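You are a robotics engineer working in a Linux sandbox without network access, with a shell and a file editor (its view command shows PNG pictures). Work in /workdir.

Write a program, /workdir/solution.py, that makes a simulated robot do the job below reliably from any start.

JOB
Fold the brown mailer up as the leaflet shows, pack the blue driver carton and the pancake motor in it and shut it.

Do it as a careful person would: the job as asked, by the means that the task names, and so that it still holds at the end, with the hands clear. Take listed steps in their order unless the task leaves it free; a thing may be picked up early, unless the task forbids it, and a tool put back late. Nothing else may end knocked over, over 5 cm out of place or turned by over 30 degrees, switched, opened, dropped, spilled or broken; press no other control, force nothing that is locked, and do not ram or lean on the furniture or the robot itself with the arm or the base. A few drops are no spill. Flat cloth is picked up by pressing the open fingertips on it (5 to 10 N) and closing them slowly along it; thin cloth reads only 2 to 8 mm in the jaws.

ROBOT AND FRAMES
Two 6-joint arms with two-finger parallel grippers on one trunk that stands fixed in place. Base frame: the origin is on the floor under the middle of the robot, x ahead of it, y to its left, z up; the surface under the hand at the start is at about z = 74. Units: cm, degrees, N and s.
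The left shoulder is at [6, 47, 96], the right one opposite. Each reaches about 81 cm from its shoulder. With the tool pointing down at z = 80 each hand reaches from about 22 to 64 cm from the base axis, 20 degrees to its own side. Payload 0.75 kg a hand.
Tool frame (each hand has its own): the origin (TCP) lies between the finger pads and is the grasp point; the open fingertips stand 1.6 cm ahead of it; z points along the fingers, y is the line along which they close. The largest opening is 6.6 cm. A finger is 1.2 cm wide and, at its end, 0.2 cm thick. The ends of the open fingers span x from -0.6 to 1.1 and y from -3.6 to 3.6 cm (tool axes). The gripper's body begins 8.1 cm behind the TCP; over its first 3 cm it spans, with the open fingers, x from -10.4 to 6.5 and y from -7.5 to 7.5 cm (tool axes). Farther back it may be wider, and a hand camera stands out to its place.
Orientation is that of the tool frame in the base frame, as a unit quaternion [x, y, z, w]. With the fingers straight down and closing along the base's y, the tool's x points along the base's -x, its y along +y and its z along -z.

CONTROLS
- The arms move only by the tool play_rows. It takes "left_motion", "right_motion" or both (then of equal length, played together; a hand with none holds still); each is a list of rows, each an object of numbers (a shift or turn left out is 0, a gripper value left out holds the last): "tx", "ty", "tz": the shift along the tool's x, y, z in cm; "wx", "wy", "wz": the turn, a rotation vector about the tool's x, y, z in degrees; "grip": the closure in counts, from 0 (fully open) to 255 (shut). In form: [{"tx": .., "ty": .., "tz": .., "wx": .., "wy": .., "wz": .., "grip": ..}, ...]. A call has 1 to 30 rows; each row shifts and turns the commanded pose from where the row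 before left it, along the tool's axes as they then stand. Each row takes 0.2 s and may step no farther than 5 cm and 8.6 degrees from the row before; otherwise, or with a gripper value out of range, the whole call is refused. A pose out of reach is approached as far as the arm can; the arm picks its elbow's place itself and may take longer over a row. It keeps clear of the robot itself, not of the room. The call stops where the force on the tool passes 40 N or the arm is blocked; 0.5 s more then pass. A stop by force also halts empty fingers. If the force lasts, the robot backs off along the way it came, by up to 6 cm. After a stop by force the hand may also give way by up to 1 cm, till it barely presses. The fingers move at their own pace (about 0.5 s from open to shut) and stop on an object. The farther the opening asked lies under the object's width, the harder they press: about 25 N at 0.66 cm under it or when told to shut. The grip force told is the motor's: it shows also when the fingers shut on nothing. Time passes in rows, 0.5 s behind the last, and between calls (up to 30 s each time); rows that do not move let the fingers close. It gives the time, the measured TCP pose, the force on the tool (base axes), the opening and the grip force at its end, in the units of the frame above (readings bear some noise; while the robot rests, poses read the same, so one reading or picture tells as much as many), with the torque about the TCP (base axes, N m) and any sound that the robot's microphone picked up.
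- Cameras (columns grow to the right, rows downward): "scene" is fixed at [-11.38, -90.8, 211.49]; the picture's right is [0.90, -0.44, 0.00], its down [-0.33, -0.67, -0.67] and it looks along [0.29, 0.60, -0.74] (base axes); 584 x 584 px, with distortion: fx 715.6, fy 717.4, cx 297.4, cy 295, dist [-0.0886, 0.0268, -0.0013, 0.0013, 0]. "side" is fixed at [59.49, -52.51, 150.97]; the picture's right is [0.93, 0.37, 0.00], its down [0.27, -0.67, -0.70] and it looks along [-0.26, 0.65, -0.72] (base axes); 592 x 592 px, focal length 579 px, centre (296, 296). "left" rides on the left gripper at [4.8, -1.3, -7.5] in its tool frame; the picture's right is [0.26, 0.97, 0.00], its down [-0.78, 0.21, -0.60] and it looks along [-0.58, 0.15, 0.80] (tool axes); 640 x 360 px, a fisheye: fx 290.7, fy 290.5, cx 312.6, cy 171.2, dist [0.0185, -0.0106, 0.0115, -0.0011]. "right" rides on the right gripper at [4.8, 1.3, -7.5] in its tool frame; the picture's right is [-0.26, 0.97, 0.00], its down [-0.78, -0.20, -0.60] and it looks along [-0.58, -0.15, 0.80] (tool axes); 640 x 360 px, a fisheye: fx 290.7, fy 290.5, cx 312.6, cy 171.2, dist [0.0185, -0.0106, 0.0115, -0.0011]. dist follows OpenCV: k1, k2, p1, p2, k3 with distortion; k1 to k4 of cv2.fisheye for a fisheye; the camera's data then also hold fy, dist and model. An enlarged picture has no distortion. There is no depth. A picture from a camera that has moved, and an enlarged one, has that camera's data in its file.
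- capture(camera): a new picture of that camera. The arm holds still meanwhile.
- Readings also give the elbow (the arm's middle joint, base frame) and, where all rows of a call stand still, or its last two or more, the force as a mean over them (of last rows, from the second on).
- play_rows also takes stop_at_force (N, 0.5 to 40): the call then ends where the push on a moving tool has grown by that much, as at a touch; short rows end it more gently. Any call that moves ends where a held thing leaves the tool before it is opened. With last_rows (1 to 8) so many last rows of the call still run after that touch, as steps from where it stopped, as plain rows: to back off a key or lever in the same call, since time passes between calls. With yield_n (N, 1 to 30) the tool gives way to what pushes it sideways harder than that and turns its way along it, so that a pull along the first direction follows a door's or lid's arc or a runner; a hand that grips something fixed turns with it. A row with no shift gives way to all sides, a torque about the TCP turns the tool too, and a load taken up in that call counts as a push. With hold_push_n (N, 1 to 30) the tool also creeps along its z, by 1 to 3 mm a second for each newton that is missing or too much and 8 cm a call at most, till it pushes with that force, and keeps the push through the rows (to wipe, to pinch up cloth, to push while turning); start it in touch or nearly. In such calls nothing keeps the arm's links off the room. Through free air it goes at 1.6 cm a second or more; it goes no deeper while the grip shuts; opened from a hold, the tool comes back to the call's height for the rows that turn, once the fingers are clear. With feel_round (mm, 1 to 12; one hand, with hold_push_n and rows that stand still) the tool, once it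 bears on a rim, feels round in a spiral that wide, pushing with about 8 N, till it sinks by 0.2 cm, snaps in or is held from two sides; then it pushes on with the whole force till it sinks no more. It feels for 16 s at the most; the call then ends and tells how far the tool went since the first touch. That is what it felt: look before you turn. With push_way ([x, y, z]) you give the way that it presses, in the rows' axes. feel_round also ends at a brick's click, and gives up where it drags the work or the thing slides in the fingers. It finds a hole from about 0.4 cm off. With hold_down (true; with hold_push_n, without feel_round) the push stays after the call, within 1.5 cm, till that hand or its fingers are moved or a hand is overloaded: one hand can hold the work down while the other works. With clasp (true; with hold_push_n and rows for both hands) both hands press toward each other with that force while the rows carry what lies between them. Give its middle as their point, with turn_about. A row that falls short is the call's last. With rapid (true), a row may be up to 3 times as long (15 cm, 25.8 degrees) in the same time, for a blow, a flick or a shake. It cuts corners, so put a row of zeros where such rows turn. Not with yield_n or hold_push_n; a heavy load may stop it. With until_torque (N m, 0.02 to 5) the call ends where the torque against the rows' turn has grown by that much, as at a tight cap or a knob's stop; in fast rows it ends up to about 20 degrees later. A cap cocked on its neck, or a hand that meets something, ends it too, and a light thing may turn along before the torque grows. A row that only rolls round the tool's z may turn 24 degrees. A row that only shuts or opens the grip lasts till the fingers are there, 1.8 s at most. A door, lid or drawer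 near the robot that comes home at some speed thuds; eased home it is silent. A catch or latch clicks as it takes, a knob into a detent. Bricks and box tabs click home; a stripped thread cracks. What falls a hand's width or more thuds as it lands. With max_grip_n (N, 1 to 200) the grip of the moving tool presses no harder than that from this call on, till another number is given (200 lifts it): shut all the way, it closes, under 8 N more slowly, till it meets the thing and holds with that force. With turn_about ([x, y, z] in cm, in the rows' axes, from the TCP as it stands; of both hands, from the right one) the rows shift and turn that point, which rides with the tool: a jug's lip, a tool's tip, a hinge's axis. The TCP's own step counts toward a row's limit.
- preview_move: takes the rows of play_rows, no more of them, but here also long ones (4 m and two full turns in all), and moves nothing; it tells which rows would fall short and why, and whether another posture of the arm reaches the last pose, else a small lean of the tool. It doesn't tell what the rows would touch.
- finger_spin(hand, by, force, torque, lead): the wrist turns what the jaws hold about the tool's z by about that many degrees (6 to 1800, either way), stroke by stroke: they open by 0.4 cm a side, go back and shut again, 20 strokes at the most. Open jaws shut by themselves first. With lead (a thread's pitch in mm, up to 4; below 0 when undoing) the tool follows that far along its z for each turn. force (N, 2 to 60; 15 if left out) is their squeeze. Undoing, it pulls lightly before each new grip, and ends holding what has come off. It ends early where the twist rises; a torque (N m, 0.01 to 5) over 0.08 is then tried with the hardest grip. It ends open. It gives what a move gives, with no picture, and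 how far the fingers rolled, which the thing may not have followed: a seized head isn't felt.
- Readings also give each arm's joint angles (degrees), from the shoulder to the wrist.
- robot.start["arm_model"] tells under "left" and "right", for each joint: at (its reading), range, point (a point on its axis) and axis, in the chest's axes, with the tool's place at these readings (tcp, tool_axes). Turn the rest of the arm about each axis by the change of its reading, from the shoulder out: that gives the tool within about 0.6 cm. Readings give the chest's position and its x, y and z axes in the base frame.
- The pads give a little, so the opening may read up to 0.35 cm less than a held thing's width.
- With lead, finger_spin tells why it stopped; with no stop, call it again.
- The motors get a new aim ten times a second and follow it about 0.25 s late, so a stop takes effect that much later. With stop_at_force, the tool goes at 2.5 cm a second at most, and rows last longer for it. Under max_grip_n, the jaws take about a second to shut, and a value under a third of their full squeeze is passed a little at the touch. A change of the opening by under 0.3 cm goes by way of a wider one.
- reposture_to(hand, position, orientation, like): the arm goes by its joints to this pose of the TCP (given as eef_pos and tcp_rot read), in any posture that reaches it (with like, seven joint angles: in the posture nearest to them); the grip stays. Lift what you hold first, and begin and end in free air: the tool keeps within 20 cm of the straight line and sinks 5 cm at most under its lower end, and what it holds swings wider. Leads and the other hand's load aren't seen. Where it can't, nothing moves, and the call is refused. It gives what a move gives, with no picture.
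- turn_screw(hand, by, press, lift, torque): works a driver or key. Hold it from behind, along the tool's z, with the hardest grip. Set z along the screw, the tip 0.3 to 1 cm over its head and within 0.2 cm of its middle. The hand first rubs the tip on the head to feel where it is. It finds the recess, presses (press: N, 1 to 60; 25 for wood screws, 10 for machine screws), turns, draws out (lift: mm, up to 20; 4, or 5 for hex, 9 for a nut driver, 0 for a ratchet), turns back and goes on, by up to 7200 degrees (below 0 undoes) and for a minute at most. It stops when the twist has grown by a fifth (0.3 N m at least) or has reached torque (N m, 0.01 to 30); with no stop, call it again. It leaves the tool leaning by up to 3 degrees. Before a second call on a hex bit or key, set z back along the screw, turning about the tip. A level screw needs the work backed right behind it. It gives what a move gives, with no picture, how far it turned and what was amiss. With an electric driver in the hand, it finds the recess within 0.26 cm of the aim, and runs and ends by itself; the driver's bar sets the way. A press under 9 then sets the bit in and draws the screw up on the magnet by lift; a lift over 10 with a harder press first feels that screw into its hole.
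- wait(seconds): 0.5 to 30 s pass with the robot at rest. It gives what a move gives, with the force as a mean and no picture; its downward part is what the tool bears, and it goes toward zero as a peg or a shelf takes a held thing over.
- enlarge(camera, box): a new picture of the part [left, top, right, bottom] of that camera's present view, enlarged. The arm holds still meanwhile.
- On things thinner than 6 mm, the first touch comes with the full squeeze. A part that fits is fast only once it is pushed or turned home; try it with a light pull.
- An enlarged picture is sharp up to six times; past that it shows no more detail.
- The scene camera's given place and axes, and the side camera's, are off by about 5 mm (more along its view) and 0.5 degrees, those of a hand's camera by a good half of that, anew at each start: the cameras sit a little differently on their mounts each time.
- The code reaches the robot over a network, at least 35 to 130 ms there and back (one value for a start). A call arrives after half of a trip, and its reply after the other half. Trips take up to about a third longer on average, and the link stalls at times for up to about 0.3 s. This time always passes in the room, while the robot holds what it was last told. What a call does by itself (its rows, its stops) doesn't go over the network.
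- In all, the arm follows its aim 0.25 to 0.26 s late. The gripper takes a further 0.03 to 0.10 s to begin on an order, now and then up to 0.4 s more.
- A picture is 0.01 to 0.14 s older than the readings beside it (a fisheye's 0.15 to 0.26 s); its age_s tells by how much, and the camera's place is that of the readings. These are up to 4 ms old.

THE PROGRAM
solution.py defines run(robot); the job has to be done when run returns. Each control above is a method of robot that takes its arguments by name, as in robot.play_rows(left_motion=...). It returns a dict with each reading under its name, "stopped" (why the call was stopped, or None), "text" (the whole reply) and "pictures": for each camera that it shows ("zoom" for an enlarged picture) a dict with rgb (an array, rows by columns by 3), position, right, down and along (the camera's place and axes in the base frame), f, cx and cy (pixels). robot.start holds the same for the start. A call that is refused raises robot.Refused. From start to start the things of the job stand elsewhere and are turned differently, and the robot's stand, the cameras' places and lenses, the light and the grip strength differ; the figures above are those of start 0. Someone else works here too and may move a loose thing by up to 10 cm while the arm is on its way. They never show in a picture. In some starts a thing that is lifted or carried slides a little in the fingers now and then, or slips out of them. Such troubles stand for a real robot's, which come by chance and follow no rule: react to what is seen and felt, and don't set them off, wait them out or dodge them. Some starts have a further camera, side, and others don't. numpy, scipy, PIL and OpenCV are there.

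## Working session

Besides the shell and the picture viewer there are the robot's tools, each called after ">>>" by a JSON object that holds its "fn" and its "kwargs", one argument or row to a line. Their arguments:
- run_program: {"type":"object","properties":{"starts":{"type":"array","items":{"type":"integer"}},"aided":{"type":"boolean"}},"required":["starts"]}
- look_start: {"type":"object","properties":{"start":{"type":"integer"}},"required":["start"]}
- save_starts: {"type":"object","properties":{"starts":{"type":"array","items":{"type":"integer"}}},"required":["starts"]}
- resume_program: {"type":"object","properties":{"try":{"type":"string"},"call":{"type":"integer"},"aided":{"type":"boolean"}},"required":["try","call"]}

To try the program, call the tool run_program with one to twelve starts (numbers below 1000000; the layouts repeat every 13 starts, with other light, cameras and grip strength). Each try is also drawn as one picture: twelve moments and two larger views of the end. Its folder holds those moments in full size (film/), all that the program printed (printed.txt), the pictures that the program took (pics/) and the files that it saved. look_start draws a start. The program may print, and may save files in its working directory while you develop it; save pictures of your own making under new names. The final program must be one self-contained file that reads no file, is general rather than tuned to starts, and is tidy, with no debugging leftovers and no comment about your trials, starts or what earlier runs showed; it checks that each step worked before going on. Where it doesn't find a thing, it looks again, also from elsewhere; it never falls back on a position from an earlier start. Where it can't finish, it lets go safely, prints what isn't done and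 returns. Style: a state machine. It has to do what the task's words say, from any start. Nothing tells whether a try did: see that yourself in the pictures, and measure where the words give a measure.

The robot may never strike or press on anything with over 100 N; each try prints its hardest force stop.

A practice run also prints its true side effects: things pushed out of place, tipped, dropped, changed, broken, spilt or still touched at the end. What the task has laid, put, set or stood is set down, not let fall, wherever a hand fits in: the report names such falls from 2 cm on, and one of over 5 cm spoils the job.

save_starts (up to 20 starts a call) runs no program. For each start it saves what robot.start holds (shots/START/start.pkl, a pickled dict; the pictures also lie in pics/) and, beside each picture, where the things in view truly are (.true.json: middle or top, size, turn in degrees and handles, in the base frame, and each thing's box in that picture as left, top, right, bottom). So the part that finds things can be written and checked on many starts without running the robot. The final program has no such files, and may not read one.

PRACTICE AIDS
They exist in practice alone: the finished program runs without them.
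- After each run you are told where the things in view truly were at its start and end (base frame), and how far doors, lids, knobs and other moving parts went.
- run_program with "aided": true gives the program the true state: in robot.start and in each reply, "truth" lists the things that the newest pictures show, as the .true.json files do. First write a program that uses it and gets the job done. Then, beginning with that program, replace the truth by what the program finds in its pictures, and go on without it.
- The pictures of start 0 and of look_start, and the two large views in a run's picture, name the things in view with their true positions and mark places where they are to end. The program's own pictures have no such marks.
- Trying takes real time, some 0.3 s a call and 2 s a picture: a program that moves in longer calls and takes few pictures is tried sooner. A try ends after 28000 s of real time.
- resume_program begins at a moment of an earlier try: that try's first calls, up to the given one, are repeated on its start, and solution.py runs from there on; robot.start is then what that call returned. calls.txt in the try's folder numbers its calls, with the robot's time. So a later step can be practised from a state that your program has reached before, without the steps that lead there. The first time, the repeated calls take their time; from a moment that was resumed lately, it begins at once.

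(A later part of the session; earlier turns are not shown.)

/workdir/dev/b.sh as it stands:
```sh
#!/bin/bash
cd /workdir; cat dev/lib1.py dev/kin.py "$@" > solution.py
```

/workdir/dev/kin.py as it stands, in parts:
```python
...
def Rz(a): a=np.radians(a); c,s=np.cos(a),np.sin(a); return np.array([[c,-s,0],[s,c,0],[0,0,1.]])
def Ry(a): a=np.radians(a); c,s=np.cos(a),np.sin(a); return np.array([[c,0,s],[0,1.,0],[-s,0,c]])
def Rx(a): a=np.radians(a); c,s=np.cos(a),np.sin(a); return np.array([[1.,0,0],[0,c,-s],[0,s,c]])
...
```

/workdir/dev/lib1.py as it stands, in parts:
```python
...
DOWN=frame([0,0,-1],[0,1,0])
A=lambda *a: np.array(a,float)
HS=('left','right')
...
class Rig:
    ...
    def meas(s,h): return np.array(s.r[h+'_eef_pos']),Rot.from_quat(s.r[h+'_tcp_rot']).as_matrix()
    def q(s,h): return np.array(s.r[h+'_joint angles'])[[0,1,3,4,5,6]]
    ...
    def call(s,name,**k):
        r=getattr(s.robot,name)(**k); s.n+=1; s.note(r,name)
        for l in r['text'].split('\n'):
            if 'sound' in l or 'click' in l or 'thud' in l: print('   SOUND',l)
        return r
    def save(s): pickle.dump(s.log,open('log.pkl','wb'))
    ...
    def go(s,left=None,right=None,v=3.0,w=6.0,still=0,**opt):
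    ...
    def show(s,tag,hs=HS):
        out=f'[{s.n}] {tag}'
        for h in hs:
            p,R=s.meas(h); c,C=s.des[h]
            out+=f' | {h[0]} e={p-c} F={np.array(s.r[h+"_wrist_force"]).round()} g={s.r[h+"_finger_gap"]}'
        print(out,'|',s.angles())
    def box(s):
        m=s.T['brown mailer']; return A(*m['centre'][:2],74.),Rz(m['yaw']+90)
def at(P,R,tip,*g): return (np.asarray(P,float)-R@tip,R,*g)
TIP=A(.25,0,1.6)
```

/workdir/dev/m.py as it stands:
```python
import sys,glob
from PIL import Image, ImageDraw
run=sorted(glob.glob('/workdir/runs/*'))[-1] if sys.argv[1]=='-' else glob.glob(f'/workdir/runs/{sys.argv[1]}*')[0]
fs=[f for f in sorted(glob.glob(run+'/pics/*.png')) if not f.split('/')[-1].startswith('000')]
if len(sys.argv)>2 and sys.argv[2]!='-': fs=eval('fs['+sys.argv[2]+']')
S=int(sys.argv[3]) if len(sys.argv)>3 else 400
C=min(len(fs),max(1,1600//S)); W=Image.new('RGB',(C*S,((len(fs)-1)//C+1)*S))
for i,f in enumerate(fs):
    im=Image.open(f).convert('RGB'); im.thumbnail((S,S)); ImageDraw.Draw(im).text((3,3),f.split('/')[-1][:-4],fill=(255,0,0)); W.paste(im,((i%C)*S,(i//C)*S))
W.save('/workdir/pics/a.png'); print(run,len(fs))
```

View /workdir/pics/a.png

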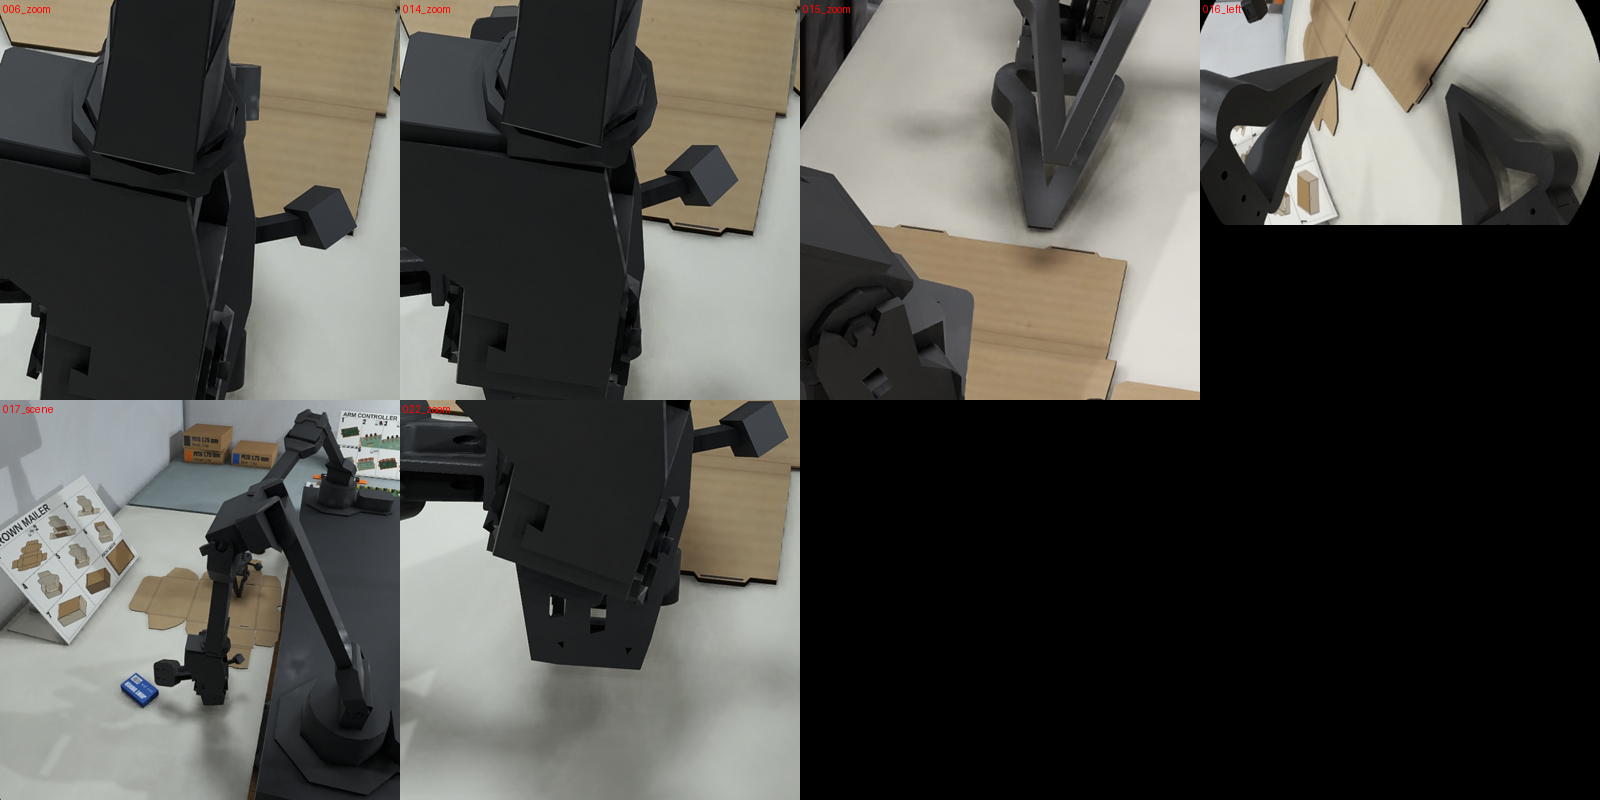

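```bash
cd /workdir; cat > dev/e3.py <<'E'
def run(robot):
    g=Rig(robot); c,B=g.box()
    park={'left':(A(36,36,100),DOWN,0),'right':(A(36,-36,100),DOWN,0)}
    g.go(**park); out=[]
    for h in HS:
        m=1 if h=='left' else -1
        for (x,y,z,tilt,yaw,pitch) in [(28,14,95,0,0,0),(28,5,88,10,0,0),(28,-3,88,30,0,0),(28,20,88,30,0,0),(28,20,84,55,0,0),(30,6,84,55,0,0),(32,20,90,0,-80,0),(34,8,86,20,-80,0),(36,0,86,20,80,0),(42,10,90,20,0,-25),(26,10,88,15,0,25),(28,14,95,0,0,0)]:
            R=Rx(-m*tilt)@Ry(-pitch)@Rz(m*yaw)@DOWN
            g.go(**{h:(A(x,m*y+(4 if h=='right' else 6),z),R,0)},still=1); g.show('pose',(h,))
            r=g.call('capture',camera=h); out.append(dict(h=h,pic=r['pictures'][h],q=g.q(h),meas=g.meas(h)))
        for (x,y,tilt) in [(33,15,0),(33,5,0),(33,0,15),(33,5,30),(33,15,45),(45,15,15),(28,20,0)]:
            R=Rx(-m*tilt)@DOWN
            g.go(**{h:[at([x,m*y+(3 if h=='left' else 0),79],R,TIP,255),at([x,m*y+(3 if h=='left' else 0),75.3],R,TIP,255)]})
            g.go(**{h:at([x,m*y+(3 if h=='left' else 0),72.5],R,TIP,255)},v=.2,stop_at_force=8)
            p,Rm=g.meas(h); print('touch',h,x,y,tilt,p+Rm@TIP,g.r[h+'_wrist_force'])
            out.append(dict(h=h,touch=p+Rm@TIP,q=g.q(h),meas=g.meas(h)))
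            g.go(**{h:(p+[0,0,4],R)})
        g.go(**{h:[(p+[0,0,10],R),park[h]]})
    r=g.call('capture',camera='scene'); out.append(dict(h='scene',pic=r['pictures']['scene']))
    r=g.call('capture',camera='side'); out.append(dict(h='side',pic=r['pictures']['side']))
    pickle.dump(out,open('cal.pkl','wb')); g.save()
E
dev/b.sh dev/e3.py
```

```text
(no output)
```

>>> {"fn": "run_program", "kwargs": {
  "starts": [6,7],
  "aided": true
}}

```text
start 6: the program ran to its end; ended at 148 s after 95 calls; force stops 0; side effects: none; picture: runs/005_start6/film.png
truly, at the start (base frame, cm): brown mailer middle [31.0, 6.8, 74.1], turned -86.0 degrees; blue driver carton middle [45.3, 41.7, 74.9], turned -26.0 degrees; brown mailer inside top [31.4, 6.8, 74.3], turned -86.0 degrees; pancake motor middle [29.5, -22.6, 74.9], turned -91.0 degrees; brown mailer left back ear middle [39.0, 19.5, 74.1], turned to 0.0 degrees (shut 90.0, open 0.0); brown mailer left inner wall middle [29.5, 26.6, 74.1], turned to 0.0 degrees (shut 90.0, open 0.0); brown mailer left wall top middle [29.8, 23.2, 74.1], turned to 0.0 degrees (shut 90.0, open 0.0); brown mailer left outer wall middle [30.0, 19.7, 74.1], turned to -0.0 degrees (shut 90.0, open 0.0); brown mailer right outer wall middle [32.0, -6.2, 74.1], turned to -0.0 degrees (shut 90.0, open 0.0); brown mailer left lid wing middle [48.1, 19.1, 74.1], turned to 0.0 degrees (shut 90.0, open 0.0); brown mailer right back ear middle [40.8, -4.6, 74.1], turned to 0.0 degrees (shut 90.0, open 0.0); brown mailer right wall top middle [32.3, -9.7, 74.1], turned to 0.0 degrees (shut 90.0, open 0.0); brown mailer right inner wall middle [32.5, -13.1, 74.1], turned to 0.0 degrees (shut 90.0, open 0.0); brown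 mailer right front ear middle [23.0, -6.0, 74.1], turned to -0.0 degrees (shut 90.0, open 0.0); brown mailer back wall middle [40.0, 7.5, 74.1], turned to -0.0 degrees (shut 90.0, open 0.0); brown mailer left front ear middle [21.2, 18.2, 74.1], turned to -0.0 degrees (shut 90.0, open 0.0)
truly, at the end (base frame, cm): brown mailer middle [31.2, 6.5, 74.2], turned -86.0 degrees; blue driver carton middle [45.3, 41.7, 74.9], turned -26.0 degrees; brown mailer inside top [31.6, 6.5, 74.3], turned -86.0 degrees; pancake motor middle [29.4, -22.7, 74.9], turned -90.0 degrees; brown mailer left inner wall middle [29.8, 26.4, 74.2], turned to 0.1 degrees (shut 90.0, open 0.0); brown mailer left wall top middle [30.0, 22.9, 74.2], turned to 0.0 degrees (shut 90.0, open 0.0); brown mailer left back ear middle [39.2, 19.3, 74.2], turned to 0.0 degrees (shut 90.0, open 0.0); brown mailer left outer wall middle [30.3, 19.5, 74.1], turned to -0.0 degrees (shut 90.0, open 0.0); brown mailer left lid wing middle [48.4, 18.8, 74.2], turned to 0.0 degrees (shut 90.0, open 0.0); brown mailer right inner wall middle [32.7, -13.4, 74.1], turned to 0.0 degrees (shut 90.0, open 0.0); brown mailer left front ear middle [21.5, 17.9, 74.2], turned to 0.0 degrees (shut 90.0, open 0.0); brown mailer right wall top middle [32.5, -9.9, 74.2], turned to -0.0 degrees (shut 90.0, open 0.0); brown mailer back wall middle [40.3, 7.2, 74.1], turned to 0.0 degrees (shut 90.0, open 0.0); brown mailer right outer wall middle [32.2, -6.5, 74.2], turned to 0.0 degrees (shut 90.0, open 0.0); brown mailer right back ear middle [41.0, -4.9, 74.2], turned to 0.0 degrees (shut 90.0, open 0.0); brown mailer lid middle [49.1, 7.8, 74.2], turned to 0.0 degrees (shut 90.0, open 0.0)
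truly, parts that move: brown mailer left back ear turns from 90 (shut) to 0 (open) degrees: 0 at the start, 0 to 0 on the way, 0 at the end; brown mailer left inner wall turns from 90 (shut) to 0 (open) degrees: 0 at the start, 0 to 0.1 on the way, 0.1 at the end; brown mailer left wall top turns from 90 (shut) to 0 (open) degrees: 0 at the start, 0 to 0 on the way, 0 at the end; brown mailer left outer wall turns from 90 (shut) to 0 (open) degrees: -0 at the start, -0.1 to -0 on the way, -0 at the end; brown mailer right outer wall turns from 90 (shut) to 0 (open) degrees: -0 at the start, -0 to -0 on the way, 0 at the end; brown mailer left lid wing turns from 90 (shut) to 0 (open) degrees: 0 at the start, 0 to 0 on the way, 0 at the end; brown mailer right back ear turns from 90 (shut) to 0 (open) degrees: 0 at the start, 0 to 0 on the way, 0 at the end; brown mailer right wall top turns from 90 (shut) to 0 (open) degrees: 0 at the start, 0 to 0 on the way, -0 at the end
.  ] F=[-5. -8.  1.] g=6.63 | box [31.2, 6.5, 74.2] 4.0 tilt 0 
[54] pose | r e=[-0.11 -0.06 -0.09] F=[ 5.  7. -4.] g=6.63 | box [31.2, 6.5, 74.2] 4.0 tilt 0 
[56] pose | r e=[-0.08  0.05 -0.03] F=[2. 0. 4.] g=6.63 | box [31.2, 6.5, 74.2] 4.0 tilt 0 
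[58] pose | r e=[-0.13  0.14 -0.06] F=[-3. -6.  3.] g=6.63 | box [31.2, 6.5, 74.2] 4.0 tilt 0 
[60] pose | r e=[-0.18 -0.16 -0.13] F=[ 7.  7. -2.] g=6.63 | box [31.2, 6.5, 74.2] 4.0 tilt 0 
[62] pose | r e=[-0.01  0.    0.05] F=[-5. -7.  2.] g=6.63 | box [31.2, 6.5, 74.2] 4.0 tilt 0 
[64] pose | r e=[ 0.04 -0.06 -0.09] F=[-6. -9.  0.] g=6.63 | box [31.2, 6.5, 74.2] 4.0 tilt 0 
[66] pose | r e=[ 0.17 -0.21 -0.13] F=[-12. -10.  -1.] g=6.63 | box [31.2, 6.5, 74.2] 4.0 tilt 0 
[68] pose | r e=[-0.02 -0.25 -0.2 ] F=[ 3.  7. -4.] g=6.63 | box [31.2, 6.5, 74.2] 4.0 tilt 0 
[70] pose | r e=[ 0.05 -0.1  -0.01] F=[-4. -7. -1.] g=6.63 | box [31.2, 6.5, 74.2] 4.0 tilt 0 
STOP stopped in row 9 (right hand): the force on the tool changed by as much as was asked; the commanded pose now lies on the row's line, as far along as the tool got
touch right 33 15 0 [ 33.01 -15.    74.06] [-0.3, -0.1, 1.5]
STOP stopped in row 9 (right hand): the force on the tool changed by as much as was asked; the commanded pose now lies on the row's line, as far along as the tool got
touch right 33 5 0 [32.79 -5.29 73.99] [3.2, 5.9, 1.7]
STOP stopped in row 9 (right hand): the force on the tool changed by as much as was asked; the commanded pose now lies on the row's line, as far along as the tool got
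touch right 33 0 15 [32.79 -0.54 73.71] [3.9, 5.6, 0.0]
STOP stopped in row 13 (right hand): the force on the tool changed by as much as was asked; the commanded pose now lies on the row's line, as far along as the tool got
touch right 33 5 30 [33.29 -4.95 73.7 ] [1.3, 2.1, 0.1]
STOP stopped in row 13 (right hand): the force on the tool changed by as much as was asked; the commanded pose now lies on the row's line, as far along as the tool got
touch right 33 15 45 [ 33.46 -14.48  74.1 ] [1.9, 1.7, -1.9]
STOP stopped in row 11 (right hand): the force on the tool changed by as much as was asked; the commanded pose now lies on the row's line, as far along as the tool got
touch right 45 15 15 [ 44.42 -15.41  73.54] [2.7, 0.5, 2.7]
STOP stopped in row 7 (right hand): the force on the tool changed by as much as was asked; the commanded pose now lies on the row's line, as far along as the tool got
touch right 28 20 0 [ 27.69 -20.05  74.14] [0.2, 0.6, -2.1]

start 7: the program ran to its end; ended at 147 s after 95 calls; force stops 0; side effects: none; picture: runs/005_start7/film.png
truly, at the start (base frame, cm): brown mailer middle [30.1, 9.2, 74.1], turned -80.0 degrees; blue driver carton middle [46.9, 43.0, 74.9], turned -20.0 degrees; brown mailer inside top [30.5, 9.3, 74.3], turned -80.0 degrees; pancake motor middle [35.3, -25.2, 74.9], turned -84.0 degrees; brown mailer left lid wing middle [45.8, 23.3, 74.1], turned to 0.0 degrees (shut 90.0, open 0.0); brown mailer right outer wall middle [32.4, -3.6, 74.1], turned to -0.0 degrees (shut 90.0, open 0.0); brown mailer right front ear middle [23.5, -4.3, 74.1], turned to -0.0 degrees (shut 90.0, open 0.0); brown mailer right wall top middle [33.0, -7.0, 74.1], turned to 0.0 degrees (shut 90.0, open 0.0);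 brown mailer left back ear middle [36.7, 22.7, 74.1], turned to 0.0 degrees (shut 90.0, open 0.0); brown mailer right inner wall middle [33.7, -10.4, 74.1], turned to 0.0 degrees (shut 90.0, open 0.0); brown mailer front wall middle [21.2, 7.6, 74.1], turned to 0.0 degrees (shut 90.0, open 0.0); brown mailer right back ear middle [41.0, -1.1, 74.1], turned to 0.0 degrees (shut 90.0, open 0.0); brown mailer left inner wall middle [26.5, 28.8, 74.1], turned to 0.0 degrees (shut 90.0, open 0.0); brown mailer left wall top middle [27.2, 25.4, 74.1], turned to 0.0 degrees (shut 90.0, open 0.0); brown mailer back wall middle [39.0, 10.8, 74.1], turned to -0.0 degrees (shut 90.0, open 0.0); brown mailer left outer wall middle [27.8, 22.0, 74.1], turned to -0.0 degrees (shut 90.0, open 0.0)
truly, at the end (base frame, cm): brown mailer middle [30.3, 9.2, 74.2], turned -80.0 degrees; blue driver carton middle [46.9, 43.0, 74.9], turned -20.0 degrees; brown mailer inside top [30.7, 9.2, 74.3], turned -80.0 degrees; pancake motor middle [35.4, -25.1, 74.9], turned -84.0 degrees; brown mailer left inner wall middle [26.7, 28.7, 74.2], turned to 0.0 degrees (shut 90.0, open 0.0); brown mailer left back ear middle [36.9, 22.7, 74.2], turned to 0.0 degrees (shut 90.0, open 0.0); brown mailer left wall top middle [27.3, 25.4, 74.2], turned to 0.4 degrees (shut 90.0, open 0.0); brown mailer left lid wing middle [46.0, 23.3, 74.2], turned to 0.1 degrees (shut 90.0, open 0.0); brown mailer left outer wall middle [28.0, 21.9, 74.2], turned to -0.0 degrees (shut 90.0, open 0.0); brown mailer left front ear middle [19.4, 19.5, 74.2], turned to 0.0 degrees (shut 90.0, open 0.0); brown mailer right inner wall middle [33.9, -10.4, 74.2], turned to -0.0 degrees (shut 90.0, open 0.0); brown mailer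 back wall middle [39.2, 10.8, 74.2], turned to -0.0 degrees (shut 90.0, open 0.0); brown mailer lid middle [48.0, 12.4, 74.1], turned to 0.0 degrees (shut 90.0, open 0.0); brown mailer right wall top middle [33.3, -7.1, 74.2], turned to 0.3 degrees (shut 90.0, open 0.0); brown mailer tuck flap middle [56.3, 13.9, 74.2], turned to 0.0 degrees (shut 90.0, open 0.0); brown mailer front wall middle [21.4, 7.5, 74.2], turned to 0.0 degrees (shut 90.0, open 0.0)
truly, parts that move: brown mailer left lid wing turns from 90 (shut) to 0 (open) degrees: 0 at the start, 0 to 0.1 on the way, 0.1 at the end; brown mailer right outer wall turns from 90 (shut) to 0 (open) degrees: -0 at the start, -0 to -0 on the way, -0 at the end; brown mailer right front ear turns from 90 (shut) to 0 (open) degrees: -0 at the start, -0 to -0 on the way, 0 at the end; brown mailer right wall top turns from 90 (shut) to 0 (open) degrees: 0 at the start, 0 to 0.3 on the way, 0.3 at the end; brown mailer left back ear turns from 90 (shut) to 0 (open) degrees: 0 at the start, 0 to 0 on the way, 0 at the end; brown mailer right inner wall turns from 90 (shut) to 0 (open) degrees: 0 at the start, 0 to 0 on the way, -0 at the end; brown mailer front wall turns from 90 (shut) to 0 (open) degrees: 0 at the start, 0 to 0 on the way, 0 at the end; brown mailer right back ear turns from 90 (shut) to 0 (open) degrees: 0 at the start, 0 to 0 on the way, 0 at the end
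. -6.  2.] g=6.59 | box [30.2, 9.0, 74.2] 10.0 tilt 0 
[54] pose | r e=[-0.09 -0.14 -0.04] F=[ 5.  6. -4.] g=6.59 | box [30.2, 9.0, 74.2] 10.0 tilt 0 
[56] pose | r e=[-0.05 -0.05  0.06] F=[2. 1. 4.] g=6.59 | box [30.2, 9.0, 74.2] 10.0 tilt 0 
[58] pose | r e=[ 0.06  0.   -0.01] F=[-4. -5.  3.] g=6.59 | box [30.2, 9.0, 74.2] 10.0 tilt 0 
[60] pose | r e=[-0.12 -0.33 -0.22] F=[ 6.  6. -2.] g=6.59 | box [30.2, 9.0, 74.2] 10.0 tilt 0 
[62] pose | r e=[ 0.17  0.02 -0.01] F=[-5. -7.  2.] g=6.59 | box [30.2, 9.0, 74.2] 10.0 tilt 0 
[64] pose | r e=[ 0.15 -0.14 -0.06] F=[ -7. -11.   0.] g=6.59 | box [30.2, 9.0, 74.2] 10.0 tilt 0 
[66] pose | r e=[ 0.34 -0.31 -0.17] F=[-11.  -8.  -0.] g=6.59 | box [30.2, 9.0, 74.2] 10.0 tilt 0 
[68] pose | r e=[ 0.05 -0.37 -0.29] F=[ 3.  6. -4.] g=6.59 | box [30.2, 9.0, 74.2] 10.0 tilt 0 
[70] pose | r e=[ 0.18 -0.26  0.03] F=[-5. -8. -2.] g=6.59 | box [30.2, 9.0, 74.2] 10.0 tilt 0 
STOP stopped in row 8 (right hand): the force on the tool changed by as much as was asked; the commanded pose now lies on the row's line, as far along as the tool got
touch right 33 15 0 [ 32.99 -15.16  74.23] [-1.7, 0.3, 1.5]
STOP stopped in row 6 (right hand): the force on the tool changed by as much as was asked; the commanded pose now lies on the row's line, as far along as the tool got
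touch right 33 5 0 [32.85 -5.2  74.65] [1.9, 2.8, 0.1]
STOP stopped in row 5 (right hand): the force on the tool changed by as much as was asked; the commanded pose now lies on the row's line, as far along as the tool got
touch right 33 0 15 [32.88 -0.45 74.81] [1.6, 2.1, 1.5]
STOP stopped in row 8 (right hand): the force on the tool changed by as much as was asked; the commanded pose now lies on the row's line, as far along as the tool got
touch right 33 5 30 [33.44 -4.72 74.84] [-1.5, 0.5, 0.6]
STOP stopped in row 7 (right hand): the force on the tool changed by as much as was asked; the commanded pose now lies on the row's line, as far along as the tool got
touch right 33 15 45 [ 33.42 -14.92  74.9 ] [0.5, 0.3, 2.1]
STOP stopped in row 6 (right hand): the force on the tool changed by as much as was asked; the commanded pose now lies on the row's line, as far along as the tool got
touch right 45 15 15 [ 44.42 -15.29  74.32] [-0.7, 0.8, 2.0]
STOP stopped in row 9 (right hand): the force on the tool changed by as much as was asked; the commanded pose now lies on the row's line, as far along as the tool got
touch right 28 20 0 [ 27.71 -20.01  74.18] [-0.7, 1.8, 3.7]
```

```bash
cd /workdir; python3 dev/m.py - 0:24 320; for d in $(ls -d runs/* | tail -2); do grep -E "touch |LIMIT" $d/printed.txt | grep -v STOP; done; grep STOP $d/printed.txt | head -2;  grep pose $d/printed.txt | grep -v STOP| cut -c1-45 | paste - - - 
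```

```text
/workdir/runs/005_start7 24
touch left 33 15 0 [33.09 18.24 74.22] [1.7, -1.7, 2.8]
touch left 33 5 0 [32.57  8.32 74.16] [-1.3, 2.1, -0.1]
touch left 33 0 15 [32.91  3.46 74.05] [2.6, -2.4, 0.4]
touch left 33 5 30 [33.16  7.9  74.11] [0.1, 0.1, 0.9]
touch left 33 15 45 [33.56 17.63 74.36] [2.0, -1.3, -0.6]
touch left 45 15 15 [44.35 18.38 74.16] [-1.4, 0.2, 2.5]
touch left 28 20 0 [27.78 23.23 74.24] [-2.5, 2.2, 1.7]
touch right 33 15 0 [ 33.01 -15.    74.06] [-0.3, -0.1, 1.5]
touch right 33 5 0 [32.79 -5.29 73.99] [3.2, 5.9, 1.7]
touch right 33 0 15 [32.79 -0.54 73.71] [3.9, 5.6, 0.0]
touch right 33 5 30 [33.29 -4.95 73.7 ] [1.3, 2.1, 0.1]
touch right 33 15 45 [ 33.46 -14.48  74.1 ] [1.9, 1.7, -1.9]
touch right 45 15 15 [ 44.42 -15.41  73.54] [2.7, 0.5, 2.7]
touch right 28 20 0 [ 27.69 -20.05  74.14] [0.2, 0.6, -2.1]
touch left 33 15 0 [33.06 18.34 74.33] [-1.4, 0.5, 3.0]
touch left 33 5 0 [32.64  8.25 74.34] [-0.8, 1.6, 0.0]
touch left 33 0 15 [32.85  3.37 74.49] [-1.5, 0.4, -0.2]
touch left 33 5 30 [33.51  7.8  74.47] [-0.1, 0.3, 0.8]
touch left 33 15 45 [33.39 17.55 74.24] [2.4, -1.3, -1.0]
touch left 45 15 15 [44.52 18.36 74.5 ] [-1.4, -0.3, 1.8]
touch left 28 20 0 [27.9  23.25 74.33] [-0.4, -0.4, 1.7]
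touch right 33 15 0 [ 32.99 -15.16  74.23] [-1.7, 0.3, 1.5]
touch right 33 5 0 [32.85 -5.2  74.65] [1.9, 2.8, 0.1]
touch right 33 0 15 [32.88 -0.45 74.81] [1.6, 2.1, 1.5]
touch right 33 5 30 [33.44 -4.72 74.84] [-1.5, 0.5, 0.6]
touch right 33 15 45 [ 33.42 -14.92  74.9 ] [0.5, 0.3, 2.1]
touch right 45 15 15 [ 44.42 -15.29  74.32] [-0.7, 0.8, 2.0]
touch right 28 20 0 [ 27.71 -20.01  74.18] [-0.7, 1.8, 3.7]
STOP stopped in row 8 (left hand): the force on the tool changed by as much as was asked; the commanded pose now lies on the row's line, as far along as the tool got
STOP stopped in row 7 (left hand): the force on the tool changed by as much as was asked; the commanded pose now lies on the row's line, as far along as the tool got
[2] pose | l e=[0.07 0.03 0.01] F=[-4.  6. -1	[4] pose | l e=[ 0.13  0.14 -0.13] F=[-4.  5.	[6] pose | l e=[ 0.17  0.2  -0.11] F=[-3.  6.
[8] pose | l e=[-0.09  0.    0.14] F=[ 6. -5.	[10] pose | l e=[-0.04 -0.07  0.13] F=[ 1. -1	[12] pose | l e=[ 0.12  0.02 -0.02] F=[-4.  4
[14] pose | l e=[-0.01  0.27 -0.02] F=[ 6. -5	[16] pose | l e=[ 0.22  0.05 -0.05] F=[-4.  4	[18] pose | l e=[ 0.06  0.16 -0.13] F=[-5.  7
[20] pose | l e=[0.11 0.19 0.01] F=[-10.   6.	[22] pose | l e=[0.16 0.35 0.05] F=[ 4. -6. -	[24] pose | l e=[0.1  0.17 0.09] F=[-4.  5. -
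[48] pose | r e=[-0.08  0.    0.  ] F=[-4. -8	[50] pose | r e=[ 0.09  0.05 -0.05] F=[-4. -8	[52] pose | r e=[0.3  0.02 0.09] F=[-2. -6.  
[54] pose | r e=[-0.09 -0.14 -0.04] F=[ 5.  6	[56] pose | r e=[-0.05 -0.05  0.06] F=[2. 1. 	[58] pose | r e=[ 0.06  0.   -0.01] F=[-4. -5
[60] pose | r e=[-0.12 -0.33 -0.22] F=[ 6.  6	[62] pose | r e=[ 0.17  0.02 -0.01] F=[-5. -7	[64] pose | r e=[ 0.15 -0.14 -0.06] F=[ -7. -
[66] pose | r e=[ 0.34 -0.31 -0.17] F=[-11.  	[68] pose | r e=[ 0.05 -0.37 -0.29] F=[ 3.  6	[70] pose | r e=[ 0.18 -0.26  0.03] F=[-5. -8
```

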